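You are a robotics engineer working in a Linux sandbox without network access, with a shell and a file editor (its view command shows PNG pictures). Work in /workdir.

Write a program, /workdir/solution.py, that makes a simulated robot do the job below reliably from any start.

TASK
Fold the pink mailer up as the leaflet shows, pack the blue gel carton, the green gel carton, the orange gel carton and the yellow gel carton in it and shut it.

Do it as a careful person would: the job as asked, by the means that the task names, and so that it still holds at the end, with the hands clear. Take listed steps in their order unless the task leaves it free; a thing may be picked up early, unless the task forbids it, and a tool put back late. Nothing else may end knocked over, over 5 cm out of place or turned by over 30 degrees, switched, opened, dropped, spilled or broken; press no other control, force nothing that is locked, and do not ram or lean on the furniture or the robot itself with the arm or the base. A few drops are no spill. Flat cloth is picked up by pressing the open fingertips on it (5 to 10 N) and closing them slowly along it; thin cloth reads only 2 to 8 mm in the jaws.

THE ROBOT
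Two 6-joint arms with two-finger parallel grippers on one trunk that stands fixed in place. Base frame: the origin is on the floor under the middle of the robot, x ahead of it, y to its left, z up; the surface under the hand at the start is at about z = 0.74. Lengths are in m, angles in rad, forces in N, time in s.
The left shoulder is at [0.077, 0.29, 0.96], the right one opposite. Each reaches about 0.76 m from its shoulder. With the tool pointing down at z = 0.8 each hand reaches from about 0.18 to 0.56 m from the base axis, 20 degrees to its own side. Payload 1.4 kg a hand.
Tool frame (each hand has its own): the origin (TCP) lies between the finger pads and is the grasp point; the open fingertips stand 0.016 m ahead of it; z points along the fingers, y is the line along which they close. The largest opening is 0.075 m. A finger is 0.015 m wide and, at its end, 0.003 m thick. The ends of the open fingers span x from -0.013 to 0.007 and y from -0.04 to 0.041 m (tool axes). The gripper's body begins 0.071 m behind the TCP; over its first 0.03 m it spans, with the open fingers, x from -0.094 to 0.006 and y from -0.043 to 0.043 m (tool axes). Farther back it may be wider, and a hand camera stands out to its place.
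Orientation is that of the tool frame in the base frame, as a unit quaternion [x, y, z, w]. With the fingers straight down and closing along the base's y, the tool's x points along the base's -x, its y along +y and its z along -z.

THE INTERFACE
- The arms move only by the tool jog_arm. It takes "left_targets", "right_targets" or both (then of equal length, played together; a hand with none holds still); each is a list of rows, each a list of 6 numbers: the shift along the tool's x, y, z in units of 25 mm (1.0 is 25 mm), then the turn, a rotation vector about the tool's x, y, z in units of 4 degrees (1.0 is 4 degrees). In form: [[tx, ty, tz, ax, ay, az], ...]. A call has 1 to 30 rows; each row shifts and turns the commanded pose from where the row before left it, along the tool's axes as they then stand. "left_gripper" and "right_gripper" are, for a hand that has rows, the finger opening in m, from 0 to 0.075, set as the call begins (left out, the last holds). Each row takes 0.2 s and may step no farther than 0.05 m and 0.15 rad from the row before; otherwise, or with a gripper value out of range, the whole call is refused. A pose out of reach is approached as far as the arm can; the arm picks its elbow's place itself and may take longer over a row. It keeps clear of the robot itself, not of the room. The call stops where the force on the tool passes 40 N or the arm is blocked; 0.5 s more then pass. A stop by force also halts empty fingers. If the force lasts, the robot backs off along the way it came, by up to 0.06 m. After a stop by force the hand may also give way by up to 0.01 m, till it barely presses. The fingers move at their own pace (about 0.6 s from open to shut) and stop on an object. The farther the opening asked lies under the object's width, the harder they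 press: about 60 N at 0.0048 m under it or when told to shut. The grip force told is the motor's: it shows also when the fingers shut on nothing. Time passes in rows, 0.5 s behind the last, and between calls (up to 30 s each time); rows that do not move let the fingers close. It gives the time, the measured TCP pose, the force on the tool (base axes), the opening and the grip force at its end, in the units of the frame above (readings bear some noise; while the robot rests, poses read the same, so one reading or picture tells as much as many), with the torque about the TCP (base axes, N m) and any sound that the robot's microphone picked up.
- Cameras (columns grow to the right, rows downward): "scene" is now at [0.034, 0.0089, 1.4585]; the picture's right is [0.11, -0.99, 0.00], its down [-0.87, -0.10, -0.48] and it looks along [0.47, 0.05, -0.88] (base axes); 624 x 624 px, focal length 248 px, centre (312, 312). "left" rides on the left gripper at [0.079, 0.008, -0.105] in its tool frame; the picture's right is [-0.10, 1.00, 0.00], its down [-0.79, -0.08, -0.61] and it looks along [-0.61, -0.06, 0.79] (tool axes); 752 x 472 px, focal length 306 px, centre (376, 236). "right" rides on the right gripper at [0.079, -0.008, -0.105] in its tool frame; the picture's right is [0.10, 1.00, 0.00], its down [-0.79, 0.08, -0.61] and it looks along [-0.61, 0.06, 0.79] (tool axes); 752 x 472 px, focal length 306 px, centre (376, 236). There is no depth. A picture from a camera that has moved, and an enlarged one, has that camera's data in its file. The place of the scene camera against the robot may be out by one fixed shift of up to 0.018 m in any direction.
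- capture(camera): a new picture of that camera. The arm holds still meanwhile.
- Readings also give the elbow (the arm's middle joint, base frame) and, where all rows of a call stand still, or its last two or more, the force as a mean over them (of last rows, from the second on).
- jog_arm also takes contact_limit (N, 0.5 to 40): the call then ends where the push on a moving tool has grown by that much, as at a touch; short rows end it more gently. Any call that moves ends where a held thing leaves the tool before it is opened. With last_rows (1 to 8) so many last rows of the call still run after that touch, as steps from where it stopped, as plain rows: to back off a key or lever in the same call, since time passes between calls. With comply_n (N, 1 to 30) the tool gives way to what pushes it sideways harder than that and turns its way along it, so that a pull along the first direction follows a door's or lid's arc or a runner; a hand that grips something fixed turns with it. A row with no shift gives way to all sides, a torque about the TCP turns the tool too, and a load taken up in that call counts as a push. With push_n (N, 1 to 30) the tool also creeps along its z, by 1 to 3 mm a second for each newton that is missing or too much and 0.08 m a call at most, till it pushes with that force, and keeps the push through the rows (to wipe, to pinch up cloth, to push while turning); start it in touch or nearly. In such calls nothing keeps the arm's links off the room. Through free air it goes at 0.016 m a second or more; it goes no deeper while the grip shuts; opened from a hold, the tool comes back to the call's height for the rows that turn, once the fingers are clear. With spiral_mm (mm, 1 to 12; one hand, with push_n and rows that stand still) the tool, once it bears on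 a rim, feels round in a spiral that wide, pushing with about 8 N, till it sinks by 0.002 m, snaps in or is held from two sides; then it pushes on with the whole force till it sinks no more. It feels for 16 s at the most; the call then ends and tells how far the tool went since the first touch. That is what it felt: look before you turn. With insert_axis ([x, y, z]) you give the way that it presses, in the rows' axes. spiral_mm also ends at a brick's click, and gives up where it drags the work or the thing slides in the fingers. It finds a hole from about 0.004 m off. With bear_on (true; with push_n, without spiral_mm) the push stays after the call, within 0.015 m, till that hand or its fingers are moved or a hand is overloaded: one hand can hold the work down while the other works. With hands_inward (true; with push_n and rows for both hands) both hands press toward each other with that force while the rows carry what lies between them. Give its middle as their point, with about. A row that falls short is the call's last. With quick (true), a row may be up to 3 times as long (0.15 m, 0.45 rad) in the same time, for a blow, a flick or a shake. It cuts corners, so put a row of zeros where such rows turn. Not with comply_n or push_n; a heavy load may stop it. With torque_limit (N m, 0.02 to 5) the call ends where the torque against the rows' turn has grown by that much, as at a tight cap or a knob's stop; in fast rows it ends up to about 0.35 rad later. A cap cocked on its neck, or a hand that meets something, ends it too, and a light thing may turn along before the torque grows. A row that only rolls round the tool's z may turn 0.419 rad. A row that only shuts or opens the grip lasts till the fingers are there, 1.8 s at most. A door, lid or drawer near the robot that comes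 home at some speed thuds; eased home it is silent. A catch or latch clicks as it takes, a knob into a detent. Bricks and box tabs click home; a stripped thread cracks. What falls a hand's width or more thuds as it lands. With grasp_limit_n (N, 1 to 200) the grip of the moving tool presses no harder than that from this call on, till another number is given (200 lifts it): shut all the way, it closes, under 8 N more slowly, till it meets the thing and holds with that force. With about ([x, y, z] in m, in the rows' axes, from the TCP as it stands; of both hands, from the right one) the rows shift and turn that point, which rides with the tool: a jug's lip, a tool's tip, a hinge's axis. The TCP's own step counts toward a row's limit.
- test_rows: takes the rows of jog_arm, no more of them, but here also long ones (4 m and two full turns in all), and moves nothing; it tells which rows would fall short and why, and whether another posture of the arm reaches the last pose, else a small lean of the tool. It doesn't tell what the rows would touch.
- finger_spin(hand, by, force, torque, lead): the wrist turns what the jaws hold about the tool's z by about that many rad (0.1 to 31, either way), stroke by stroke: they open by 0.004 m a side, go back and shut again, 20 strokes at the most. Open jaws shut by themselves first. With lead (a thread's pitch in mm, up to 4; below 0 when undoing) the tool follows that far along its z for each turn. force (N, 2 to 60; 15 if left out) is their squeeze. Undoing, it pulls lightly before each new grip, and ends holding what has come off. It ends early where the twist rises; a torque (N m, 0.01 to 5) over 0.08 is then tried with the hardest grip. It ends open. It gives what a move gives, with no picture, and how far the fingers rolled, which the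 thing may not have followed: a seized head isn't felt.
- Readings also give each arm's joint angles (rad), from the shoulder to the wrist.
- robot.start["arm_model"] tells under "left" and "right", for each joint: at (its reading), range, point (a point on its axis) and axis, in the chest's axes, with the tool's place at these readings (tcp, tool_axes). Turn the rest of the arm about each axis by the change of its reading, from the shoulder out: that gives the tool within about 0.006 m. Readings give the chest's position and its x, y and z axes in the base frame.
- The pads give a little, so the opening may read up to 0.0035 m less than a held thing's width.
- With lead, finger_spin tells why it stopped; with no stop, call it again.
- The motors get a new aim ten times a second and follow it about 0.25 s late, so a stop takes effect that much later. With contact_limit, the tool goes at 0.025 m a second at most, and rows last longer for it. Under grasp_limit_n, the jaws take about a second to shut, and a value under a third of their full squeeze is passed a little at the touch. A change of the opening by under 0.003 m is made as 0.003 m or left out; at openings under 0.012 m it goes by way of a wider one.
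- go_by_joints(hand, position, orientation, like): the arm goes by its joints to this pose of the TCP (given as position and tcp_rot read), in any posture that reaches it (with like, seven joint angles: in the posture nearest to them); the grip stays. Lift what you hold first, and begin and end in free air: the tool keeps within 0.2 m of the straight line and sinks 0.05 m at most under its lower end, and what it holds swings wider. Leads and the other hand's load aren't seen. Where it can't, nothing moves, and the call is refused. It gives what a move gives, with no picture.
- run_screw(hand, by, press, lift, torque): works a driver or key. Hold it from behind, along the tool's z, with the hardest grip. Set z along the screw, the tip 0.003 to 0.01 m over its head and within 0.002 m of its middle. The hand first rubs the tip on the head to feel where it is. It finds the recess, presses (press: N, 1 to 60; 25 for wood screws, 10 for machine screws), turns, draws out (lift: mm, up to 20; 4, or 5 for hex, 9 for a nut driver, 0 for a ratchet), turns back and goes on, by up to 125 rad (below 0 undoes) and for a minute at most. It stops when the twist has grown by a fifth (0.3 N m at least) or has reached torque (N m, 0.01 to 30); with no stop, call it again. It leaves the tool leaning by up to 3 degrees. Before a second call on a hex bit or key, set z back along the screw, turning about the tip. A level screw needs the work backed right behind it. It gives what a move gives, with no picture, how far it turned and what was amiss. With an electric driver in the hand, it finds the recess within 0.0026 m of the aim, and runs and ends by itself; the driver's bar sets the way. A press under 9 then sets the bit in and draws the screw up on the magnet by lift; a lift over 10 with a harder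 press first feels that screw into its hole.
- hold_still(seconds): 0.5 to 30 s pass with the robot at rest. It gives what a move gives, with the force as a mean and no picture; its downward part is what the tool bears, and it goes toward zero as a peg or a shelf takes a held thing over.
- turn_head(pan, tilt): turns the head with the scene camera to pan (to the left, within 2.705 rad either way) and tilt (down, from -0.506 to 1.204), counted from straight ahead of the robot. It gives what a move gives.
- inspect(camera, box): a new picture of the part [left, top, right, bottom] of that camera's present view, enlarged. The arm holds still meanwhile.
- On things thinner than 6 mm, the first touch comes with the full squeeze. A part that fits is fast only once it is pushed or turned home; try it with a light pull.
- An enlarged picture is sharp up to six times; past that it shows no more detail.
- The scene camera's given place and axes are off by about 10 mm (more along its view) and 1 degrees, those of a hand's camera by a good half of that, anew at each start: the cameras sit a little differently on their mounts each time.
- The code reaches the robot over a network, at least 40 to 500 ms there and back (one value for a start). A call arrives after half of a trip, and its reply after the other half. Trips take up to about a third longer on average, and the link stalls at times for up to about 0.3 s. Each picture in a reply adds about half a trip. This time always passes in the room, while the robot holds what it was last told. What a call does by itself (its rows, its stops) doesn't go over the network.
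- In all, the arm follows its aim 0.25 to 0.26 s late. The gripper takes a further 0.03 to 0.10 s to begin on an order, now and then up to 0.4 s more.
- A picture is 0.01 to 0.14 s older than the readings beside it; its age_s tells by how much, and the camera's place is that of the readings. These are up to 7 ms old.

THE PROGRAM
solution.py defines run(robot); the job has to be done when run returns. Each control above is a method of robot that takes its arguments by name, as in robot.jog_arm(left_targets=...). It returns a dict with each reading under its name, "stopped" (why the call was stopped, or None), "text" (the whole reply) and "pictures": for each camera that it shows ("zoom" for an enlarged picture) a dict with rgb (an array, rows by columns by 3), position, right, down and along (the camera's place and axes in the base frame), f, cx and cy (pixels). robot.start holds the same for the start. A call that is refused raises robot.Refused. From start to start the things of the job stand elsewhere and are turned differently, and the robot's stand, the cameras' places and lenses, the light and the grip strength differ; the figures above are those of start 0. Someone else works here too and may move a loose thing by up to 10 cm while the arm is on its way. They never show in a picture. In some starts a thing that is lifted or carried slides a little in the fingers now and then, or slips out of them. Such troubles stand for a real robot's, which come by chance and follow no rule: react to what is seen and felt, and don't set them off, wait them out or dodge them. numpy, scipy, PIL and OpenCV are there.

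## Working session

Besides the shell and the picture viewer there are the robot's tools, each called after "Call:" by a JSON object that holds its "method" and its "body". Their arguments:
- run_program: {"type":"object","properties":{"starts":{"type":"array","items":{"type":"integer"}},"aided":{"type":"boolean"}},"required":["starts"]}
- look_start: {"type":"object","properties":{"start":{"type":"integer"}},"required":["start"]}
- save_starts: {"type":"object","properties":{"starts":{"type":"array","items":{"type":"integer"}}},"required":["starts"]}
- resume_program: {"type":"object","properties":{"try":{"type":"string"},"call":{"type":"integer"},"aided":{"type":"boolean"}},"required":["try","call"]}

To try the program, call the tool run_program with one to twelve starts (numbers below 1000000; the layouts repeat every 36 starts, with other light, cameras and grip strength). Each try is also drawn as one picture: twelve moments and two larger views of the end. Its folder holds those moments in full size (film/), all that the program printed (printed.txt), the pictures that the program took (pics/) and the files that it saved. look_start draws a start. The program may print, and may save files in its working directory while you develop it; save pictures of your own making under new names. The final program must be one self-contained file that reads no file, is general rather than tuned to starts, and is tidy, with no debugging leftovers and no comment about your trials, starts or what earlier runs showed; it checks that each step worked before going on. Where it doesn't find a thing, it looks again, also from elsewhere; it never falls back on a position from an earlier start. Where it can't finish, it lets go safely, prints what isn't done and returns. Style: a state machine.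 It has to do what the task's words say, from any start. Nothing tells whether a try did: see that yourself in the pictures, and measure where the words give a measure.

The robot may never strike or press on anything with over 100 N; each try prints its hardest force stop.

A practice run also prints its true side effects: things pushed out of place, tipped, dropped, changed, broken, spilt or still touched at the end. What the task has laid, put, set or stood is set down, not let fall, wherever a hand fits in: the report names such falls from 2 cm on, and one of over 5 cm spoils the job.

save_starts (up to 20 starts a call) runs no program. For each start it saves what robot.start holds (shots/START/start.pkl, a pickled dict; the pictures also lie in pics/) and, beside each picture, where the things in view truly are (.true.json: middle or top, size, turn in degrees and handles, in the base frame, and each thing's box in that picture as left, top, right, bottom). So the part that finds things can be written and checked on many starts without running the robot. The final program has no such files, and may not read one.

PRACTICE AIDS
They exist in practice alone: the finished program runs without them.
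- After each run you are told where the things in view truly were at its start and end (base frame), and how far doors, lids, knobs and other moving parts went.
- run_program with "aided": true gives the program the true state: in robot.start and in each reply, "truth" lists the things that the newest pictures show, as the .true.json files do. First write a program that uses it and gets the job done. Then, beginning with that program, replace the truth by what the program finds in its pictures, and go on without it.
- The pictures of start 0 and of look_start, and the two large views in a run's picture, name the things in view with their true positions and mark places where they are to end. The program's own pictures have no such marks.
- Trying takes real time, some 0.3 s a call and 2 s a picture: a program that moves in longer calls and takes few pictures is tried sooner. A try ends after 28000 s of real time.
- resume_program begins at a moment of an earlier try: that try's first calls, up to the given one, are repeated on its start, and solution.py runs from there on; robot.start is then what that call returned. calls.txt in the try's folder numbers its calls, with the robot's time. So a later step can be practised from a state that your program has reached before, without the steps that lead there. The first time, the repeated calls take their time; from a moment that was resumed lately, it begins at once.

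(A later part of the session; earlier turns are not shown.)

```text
fold ear (right front ear)
  leaves right front ear at 88
fold ear (right back ear)
  leaves right back ear at 90
fold ear (left front ear)
  leaves left front ear at 90
fold ear (left back ear)
  leaves left back ear at 90
slide the mailer
lift side (right)
  leaves right outer at 50, right inner at 24
curl side (right)
  leaves right outer at 42, right top at 45, right inner at 16
slide the mailer
roll first side (right)
  leaves right outer at 90, right top at 81, right inner at 99, front at 91, back at 88
lift side (left)
  leaves left outer at 50, left inner at 26
curl side (left)
  leaves left outer at 42, left top at 46, left inner at 24
roll side (left)
  leaves left outer at 90, left top at 81, left inner at 99, front at 91, back at 90
fold tuck (middle)
  leaves tuck at 71, lid at -17
fold wing (right wing)
  leaves right wing at 90
fold wing (left wing)
  leaves left wing at 91
pack the yellow carton
pack the orange carton
pack the green carton
fetch the blue carton
pack the blue carton
close (middle)
  leaves lid at 91, tuck at 90
Done: the mailer is folded, packed and shut.

start 140: the program ran to its end; ended at 2584 s after 1352 calls; force stops 0; side effects: none; picture: runs/083_start140/film.png
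truly, at the start (base frame, m): pink mailer middle [0.306, 0.103, 0.741], turned -58.0 degrees; blue gel carton middle [0.554, -0.083, 0.766], turned -47.0 degrees; pink mailer inside top [0.31, 0.105, 0.743], turned -58.0 degrees; green gel carton middle [0.608, -0.039, 0.766], turned -52.0 degrees; orange gel carton middle [0.661, 0.006, 0.766], turned -49.0 degrees; yellow gel carton middle [0.715, 0.051, 0.766], turned -53.0 degrees; pink mailer right inner wall middle [0.417, -0.074, 0.741], turned to 0.0 degrees (shut 90.0, open 0.0); pink mailer right front ear middle [0.296, -0.063, 0.741], turned to -0.0 degrees (shut 90.0, open 0.0); pink mailer right wall top middle [0.399, -0.045, 0.741], turned to 0.0 degrees (shut 90.0, open 0.0); pink mailer right outer wall middle [0.381, -0.016, 0.741], turned to 0.0 degrees (shut 90.0, open 0.0); pink mailer back wall middle [0.39, 0.155, 0.741], turned to -0.0 degrees (shut 90.0, open 0.0); pink mailer left outer wall middle [0.232, 0.222, 0.741], turned to 0.0 degrees (shut 90.0, open 0.0); pink mailer front wall middle [0.223, 0.051, 0.741], turned to 0.0 degrees (shut 90.0, open 0.0); pink mailer left back ear middle [0.317, 0.269, 0.741], turned to 0.0 degrees (shut 90.0, open 0.0); pink mailer left wall top middle [0.214, 0.251, 0.741], turned to 0.0 degrees (shut 90.0, open 0.0); pink mailer left inner wall middle [0.196, 0.281, 0.741], turned to 0.0 degrees (shut 90.0, open 0.0)
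truly, at the end (base frame, m): pink mailer middle [0.366, 0.054, 0.741], turned -91.0 degrees; yellow gel carton middle [0.364, 0.081, 0.761], turned -3.0 degrees; teal face towel middle [0.181, 0.632, 0.762], its own corners [[0.196, 0.749, 0.745], [0.204, 0.615, 0.743], [0.249, 0.655, 0.753], [0.032, 0.642, 0.743]], 24% lying open; pink mailer left front ear middle [0.331, 0.16, 0.772], turned to 89.6 degrees (shut 90.0, open 0.0); pink mailer left wall top middle [0.368, 0.159, 0.805], turned to 80.2 degrees (shut 90.0, open 0.0)
truly, parts that move: pink mailer right inner wall turns from 90 (shut) to 0 (open) degrees: 0 at the start, 0 to 111.3 on the way, 99.4 at the end; pink mailer right front ear turns from 90 (shut) to 0 (open) degrees: -0 at the start, -6.3 to 149.1 on the way, 89.6 at the end; pink mailer right wall top turns from 90 (shut) to 0 (open) degrees: 0 at the start, 0 to 83.3 on the way, 79.8 at the end; pink mailer right outer wall turns from 90 (shut) to 0 (open) degrees: 0 at the start, -0.1 to 90.4 on the way, 89.6 at the end; pink mailer back wall turns from 90 (shut) to 0 (open) degrees: -0 at the start, -0 to 137.7 on the way, 91.2 at the end; pink mailer left outer wall turns from 90 (shut) to 0 (open) degrees: 0 at the start, -0.1 to 90.4 on the way, 89.6 at the end; pink mailer front wall turns from 90 (shut) to 0 (open) degrees: 0 at the start, 0 to 138.9 on the way, 89.3 at the end; pink mailer left back ear turns from 90 (shut) to 0 (open) degrees: 0 at the start, 0 to 151.7 on the way, 89.6 at the end
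look round
calibrate
slide the mailer
slide the mailer
calibrate
pry front (middle)
  leaves front at 24
fold front (middle)
  leaves front at 82
pry ear (left back ear)
  leaves left back ear at 5
slide the mailer
pry ear (right back ear)
  leaves right back ear at 25
raise back (right back ear)
  leaves right back ear at 21, back at 37
fold back (right back ear)
  leaves right back ear at -3, back at 73
pry side (left inner)
  leaves left inner at 21
slide the mailer
pry side (right inner)
  leaves right inner at 18
fold ear (right front ear)
  leaves right front ear at 89
fold ear (left front ear)
  leaves left front ear at 90
fold ear (right back ear)
  leaves right back ear at 91
fold ear (left back ear)
  leaves left back ear at 91
lift side (right)
  leaves right outer at 50, right inner at 24
curl side (right)
  leaves right outer at 45, right top at 45, right inner at 18
roll first side (right)
  leaves right outer at 52, right top at 53, right inner at 61, front at 83, back at 80
roll first side (right)
  leaves right outer at 90, right top at 81, right inner at 99, front at 91, back at 90
lift side (left)
  leaves left outer at 50, left inner at 24
curl side (left)
  leaves left outer at 45, left top at 46, left inner at 21
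roll side (left)
  leaves left outer at 90, left top at 81, left inner at 99, front at 91, back at 89
fold tuck (middle)
  leaves tuck at 71, lid at -19
fold wing (right wing)
  leaves right wing at 96
fold wing (left wing)
  leaves left wing at 90
fetch the blue carton
pack the blue carton
slide the mailer
pack the green carton
fetch the orange carton
pack the orange carton
pack the yellow carton
close (middle)
  leaves lid at 91, tuck at 90
Done: the mailer is folded, packed and shut.

start 141: the program ran to its end; ended at 2941 s after 1408 calls; force stops 0; side effects: none; picture: runs/083_start141/film.png
truly, at the start (base frame, m): pink mailer middle [0.334, 0.172, 0.741], turned -74.0 degrees; blue gel carton middle [0.645, 0.02, 0.766], turned 135.0 degrees; pink mailer inside top [0.338, 0.173, 0.743], turned -74.0 degrees; green gel carton middle [0.592, -0.026, 0.766], turned 130.0 degrees; orange gel carton middle [0.54, -0.073, 0.766], turned 133.0 degrees; yellow gel carton middle [0.488, -0.119, 0.766], turned 129.0 degrees; pink mailer back wall middle [0.428, 0.199, 0.741], turned to -0.0 degrees (shut 90.0, open 0.0); pink mailer left outer wall middle [0.295, 0.306, 0.741], turned to 0.0 degrees (shut 90.0, open 0.0); pink mailer left back ear middle [0.389, 0.328, 0.741], turned to 0.0 degrees (shut 90.0, open 0.0); pink mailer left wall top middle [0.285, 0.339, 0.741], turned to 0.0 degrees (shut 90.0, open 0.0); pink mailer front wall middle [0.24, 0.144, 0.741], turned to 0.0 degrees (shut 90.0, open 0.0); pink mailer left front ear middle [0.203, 0.274, 0.741], turned to -0.0 degrees (shut 90.0, open 0.0); pink mailer left inner wall middle [0.276, 0.372, 0.741], turned to 0.0 degrees (shut 90.0, open 0.0); pink mailer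 lid middle [0.521, 0.226, 0.741], turned to 0.0 degrees (shut 90.0, open 0.0); pink mailer left lid wing middle [0.489, 0.342, 0.741], turned to 0.0 degrees (shut 90.0, open 0.0); pink mailer right outer wall middle [0.373, 0.037, 0.741], turned to 0.0 degrees (shut 90.0, open 0.0)
truly, at the end (base frame, m): pink mailer middle [0.386, 0.066, 0.741], turned -95.0 degrees; green gel carton middle [0.38, 0.047, 0.761], turned 175.0 degrees; orange gel carton middle [0.386, 0.094, 0.761], turned 175.0 degrees; yellow gel carton middle [0.376, 0.0, 0.761], turned 173.0 degrees; teal face towel middle [0.181, 0.632, 0.762], its own corners [[0.196, 0.749, 0.745], [0.204, 0.615, 0.743], [0.249, 0.655, 0.753], [0.032, 0.642, 0.743]], 24% lying open; pink mailer left front ear middle [0.359, 0.174, 0.772], turned to 89.6 degrees (shut 90.0, open 0.0); pink mailer left wall top middle [0.395, 0.171, 0.805], turned to 79.9 degrees (shut 90.0, open 0.0)
truly, parts that move: pink mailer back wall turns from 90 (shut) to 0 (open) degrees: -0 at the start, -0 to 137.5 on the way, 91.2 at the end; pink mailer left outer wall turns from 90 (shut) to 0 (open) degrees: 0 at the start, -0.1 to 90.4 on the way, 89.6 at the end; pink mailer left back ear turns from 90 (shut) to 0 (open) degrees: 0 at the start, 0 to 151.2 on the way, 89.6 at the end; pink mailer left wall top turns from 90 (shut) to 0 (open) degrees: 0 at the start, 0 to 99.2 on the way, 79.9 at the end; pink mailer front wall turns from 90 (shut) to 0 (open) degrees: 0 at the start, 0 to 138.5 on the way, 89.4 at the end; pink mailer left front ear turns from 90 (shut) to 0 (open) degrees: -0 at the start, -5.7 to 151.3 on the way, 89.6 at the end; pink mailer left inner wall turns from 90 (shut) to 0 (open) degrees: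 0 at the start, 0 to 111.3 on the way, 99.3 at the end; pink mailer lid turns from 90 (shut) to 0 (open) degrees: 0 at the start, -31.3 to 91.4 on the way, 91.4 at the end
st_force: [1.0, -0.5, 1.1]
left_ft_torque: [0.06, 0.01, 0.06]
left_finger_gap: 0.0
left_finger_force: 42.9
left_joint angles: [0.897, 0.421, 0.0, 2.147, 0.723, 1.443, -0.801]
left_elbow: [0.1403, 0.1999, 1.201]
left hand out of reach, approached as far as the arm can: row 29 (row 29: the arm would meet the robot's body; short by 0.006 m and 0.035 rad)
right_position: [0.1327, -0.4985, 0.9861]
right_tcp_rot: [0.569, 0.822, -0.007, 0.027]
right_wrist_force: [0.4, -1.2, -0.3]
right_ft_torque: [0.0, -0.03, -0.02]
right_finger_gap: 0.0
right_finger_force: 38.2
right_joint angles: [-1.232, -0.112, 0.0, 1.899, 1.304, 1.55, -0.019]
right_elbow: [0.057, -0.2909, 1.2218]
left joints allow a turn about the tool's z of: [0.349, -2.967]
chest position: [0.0001, 0.0001, 0.9602]
chest axes: [[1.0, 0.0, 0.0], [0.0, 1.0, 0.0], [0.0, 0.0, 1.0]]
head pan, tilt: [0.0, 1.002]
slide the mailer
pry front (middle)
  leaves front at 30
fold front (middle)
  leaves front at 82
slide the mailer
pry ear (left back ear)
  leaves left back ear at 0
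pry ear (right back ear)
  leaves right back ear at 25
slide the mailer
raise back (right back ear)
  leaves right back ear at 21, back at 37
fold back (right back ear)
  leaves right back ear at 0, back at 78
slide the mailer
pry side (left inner)
  leaves left inner at 19
slide the mailer
pry side (right inner)
  leaves right inner at 20
fold ear (right front ear)
  leaves right front ear at 89
fold ear (left front ear)
  leaves left front ear at 90
fold ear (right back ear)
  leaves right back ear at 92
slide the mailer
fold ear (left back ear)
  leaves left back ear at 90
lift side (right)
  leaves right outer at 52, right inner at 21
curl side (right)
  leaves right outer at 42, right top at 44, right inner at 15
slide the mailer
roll first side (right)
  leaves right outer at 90, right top at 81, right inner at 99, front at 90, back at 92
slide the mailer
lift side (left)
  leaves left outer at 51, left inner at 23
curl side (left)
  leaves left outer at 42, left top at 46, left inner at 20
roll side (left)
  leaves left outer at 90, left top at 81, left inner at 99, front at 90, back at 91
fold tuck (middle)
  leaves tuck at 72, lid at -19
fold wing (right wing)
  leaves right wing at 94
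fold wing (left wing)
  leaves left wing at 92
pack the yellow carton
pack the blue carton
pack the green carton
fetch the orange carton
pack the orange carton
close (middle)
  leaves lid at 88, tuck at 90
Done: the mailer is folded, packed and shut.
```

```bash
cd /workdir
cmp solution.py runs/083_start126/solution.py && echo same; cp solution.py /tmp/solution_083.py; ls runs/083_start141 runs/083_start141/film; head -30 runs/083_start141/printed.txt | cut -c1-260; grep -h Trouble runs/083_*/printed.txt | cut -c1-150
```

```text
same
runs/083_start141:
calls.txt
film
film.png
pics
printed.txt
solution.py

runs/083_start141/film:
00_0s.png
01_46s.png
02_149s.png
03_255s.png
04_526s.png
05_813s.png
06_1153s.png
07_1419s.png
08_1940s.png
09_2388s.png
10_2806s.png
11_2941s.png
look round
calibrate
slide the mailer
slide the mailer
slide the mailer
slide the mailer
slide the mailer
calibrate
pry front (middle)
  leaves front at 5
slide the mailer
pry front (middle)
  leaves front at 8
slide the mailer
Trouble in fold_walls: the arm was stopped: t: 630.2
left_position: [0.221, 0.1148, 0.7921]
left_tcp_rot: [0.745, 0.661, -0.06, -0.076]
left_wrist_force: [1.0, -0.5, 1.1]
left_ft_torque: [0.06, 0.01, 0.06]
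left_finger_gap: 0.0
left_finger_force: 42.9
left_joint angles: [0.897, 0.421, 0.0, 2.147, 0.723, 1.443, -0.801]
left_elbow: [0.1403, 0.1999, 1.201]
left hand out of reach, approached as far as the arm can: row 29 (row 29: the arm would meet the robot's body; short by 0.006 m and 0.035 rad)
right_position: [0.1327, -0.4985, 0.9861]
right_tcp_rot: [0.569, 0.822, -0.007, 0.027]
right_wrist_force: [0.4, -1.2, -0.3]
right_ft_torque: [0.0, -0.03, -0.02]
right_finger_gap: 0.0
right_finger_force: 38.2
Trouble in fold_walls: the fingers missed the card
Trouble in fold_sides: the panel does not give way
Trouble in fold_sides: the arm was stopped: stopped in row 1 (right hand): the force on the tool passed its limit at 40 N (the readings are from after
Trouble in pack: the carton is not in the fingers
Trouble in fold_sides: the arm was stopped: stopped in row 2 (left hand): the force on the tool passed its limit at 40 N (the readings are from after 
Trouble in fold_sides: the arm was stopped: stopped in row 1 (right hand): the force on the tool passed its limit at 40 N (the readings are from after
Trouble in pack: the arm was stopped: stopped in row 3 (right hand): the held thing left the tool; the commanded pose is now the measured one
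Trouble in fold_walls: the arm was stopped: t: 630.2
```

View /workdir/runs/083_start141/film.png

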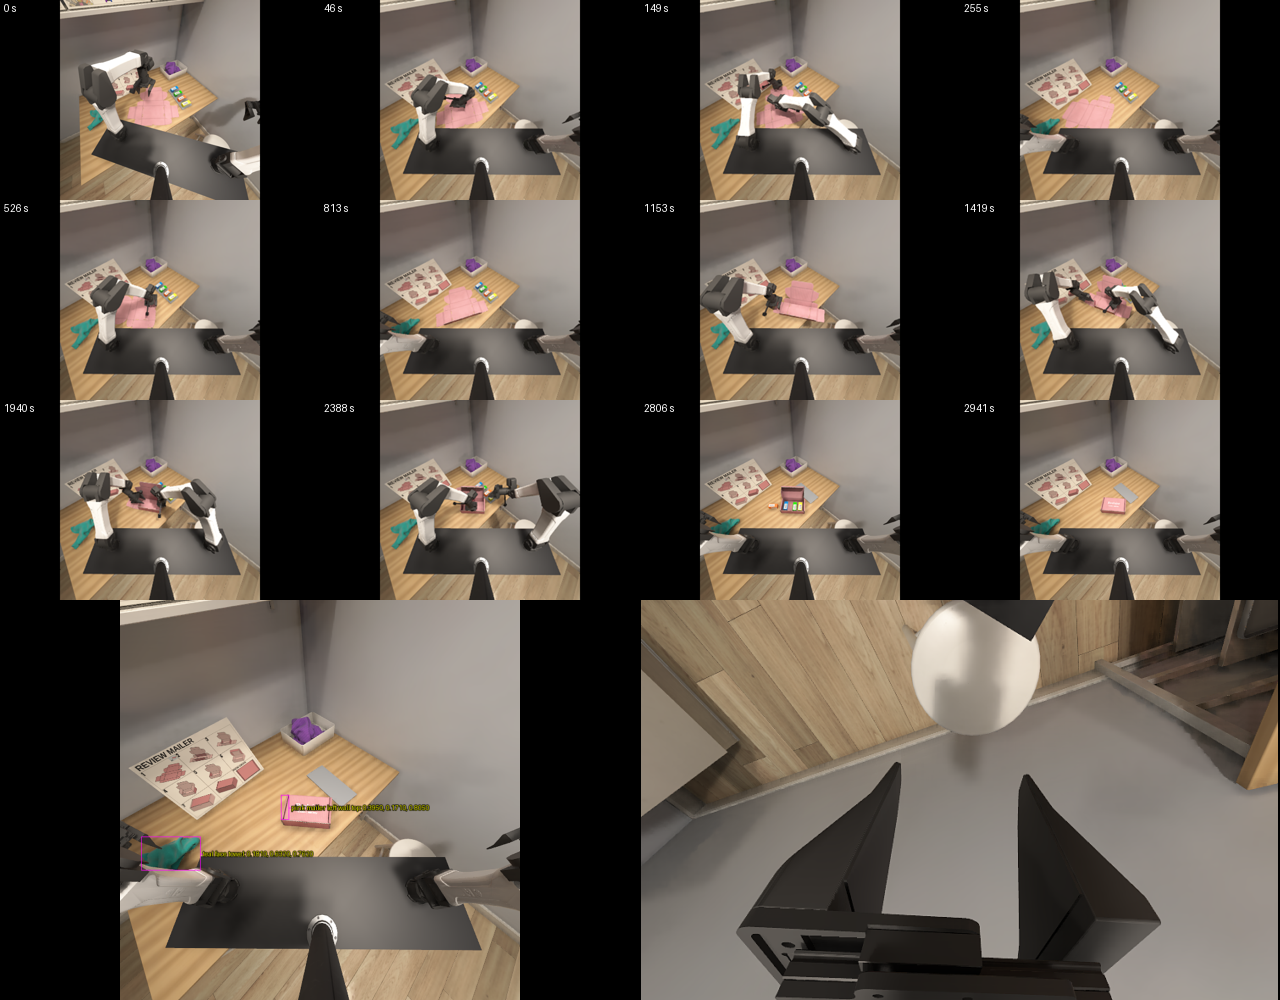

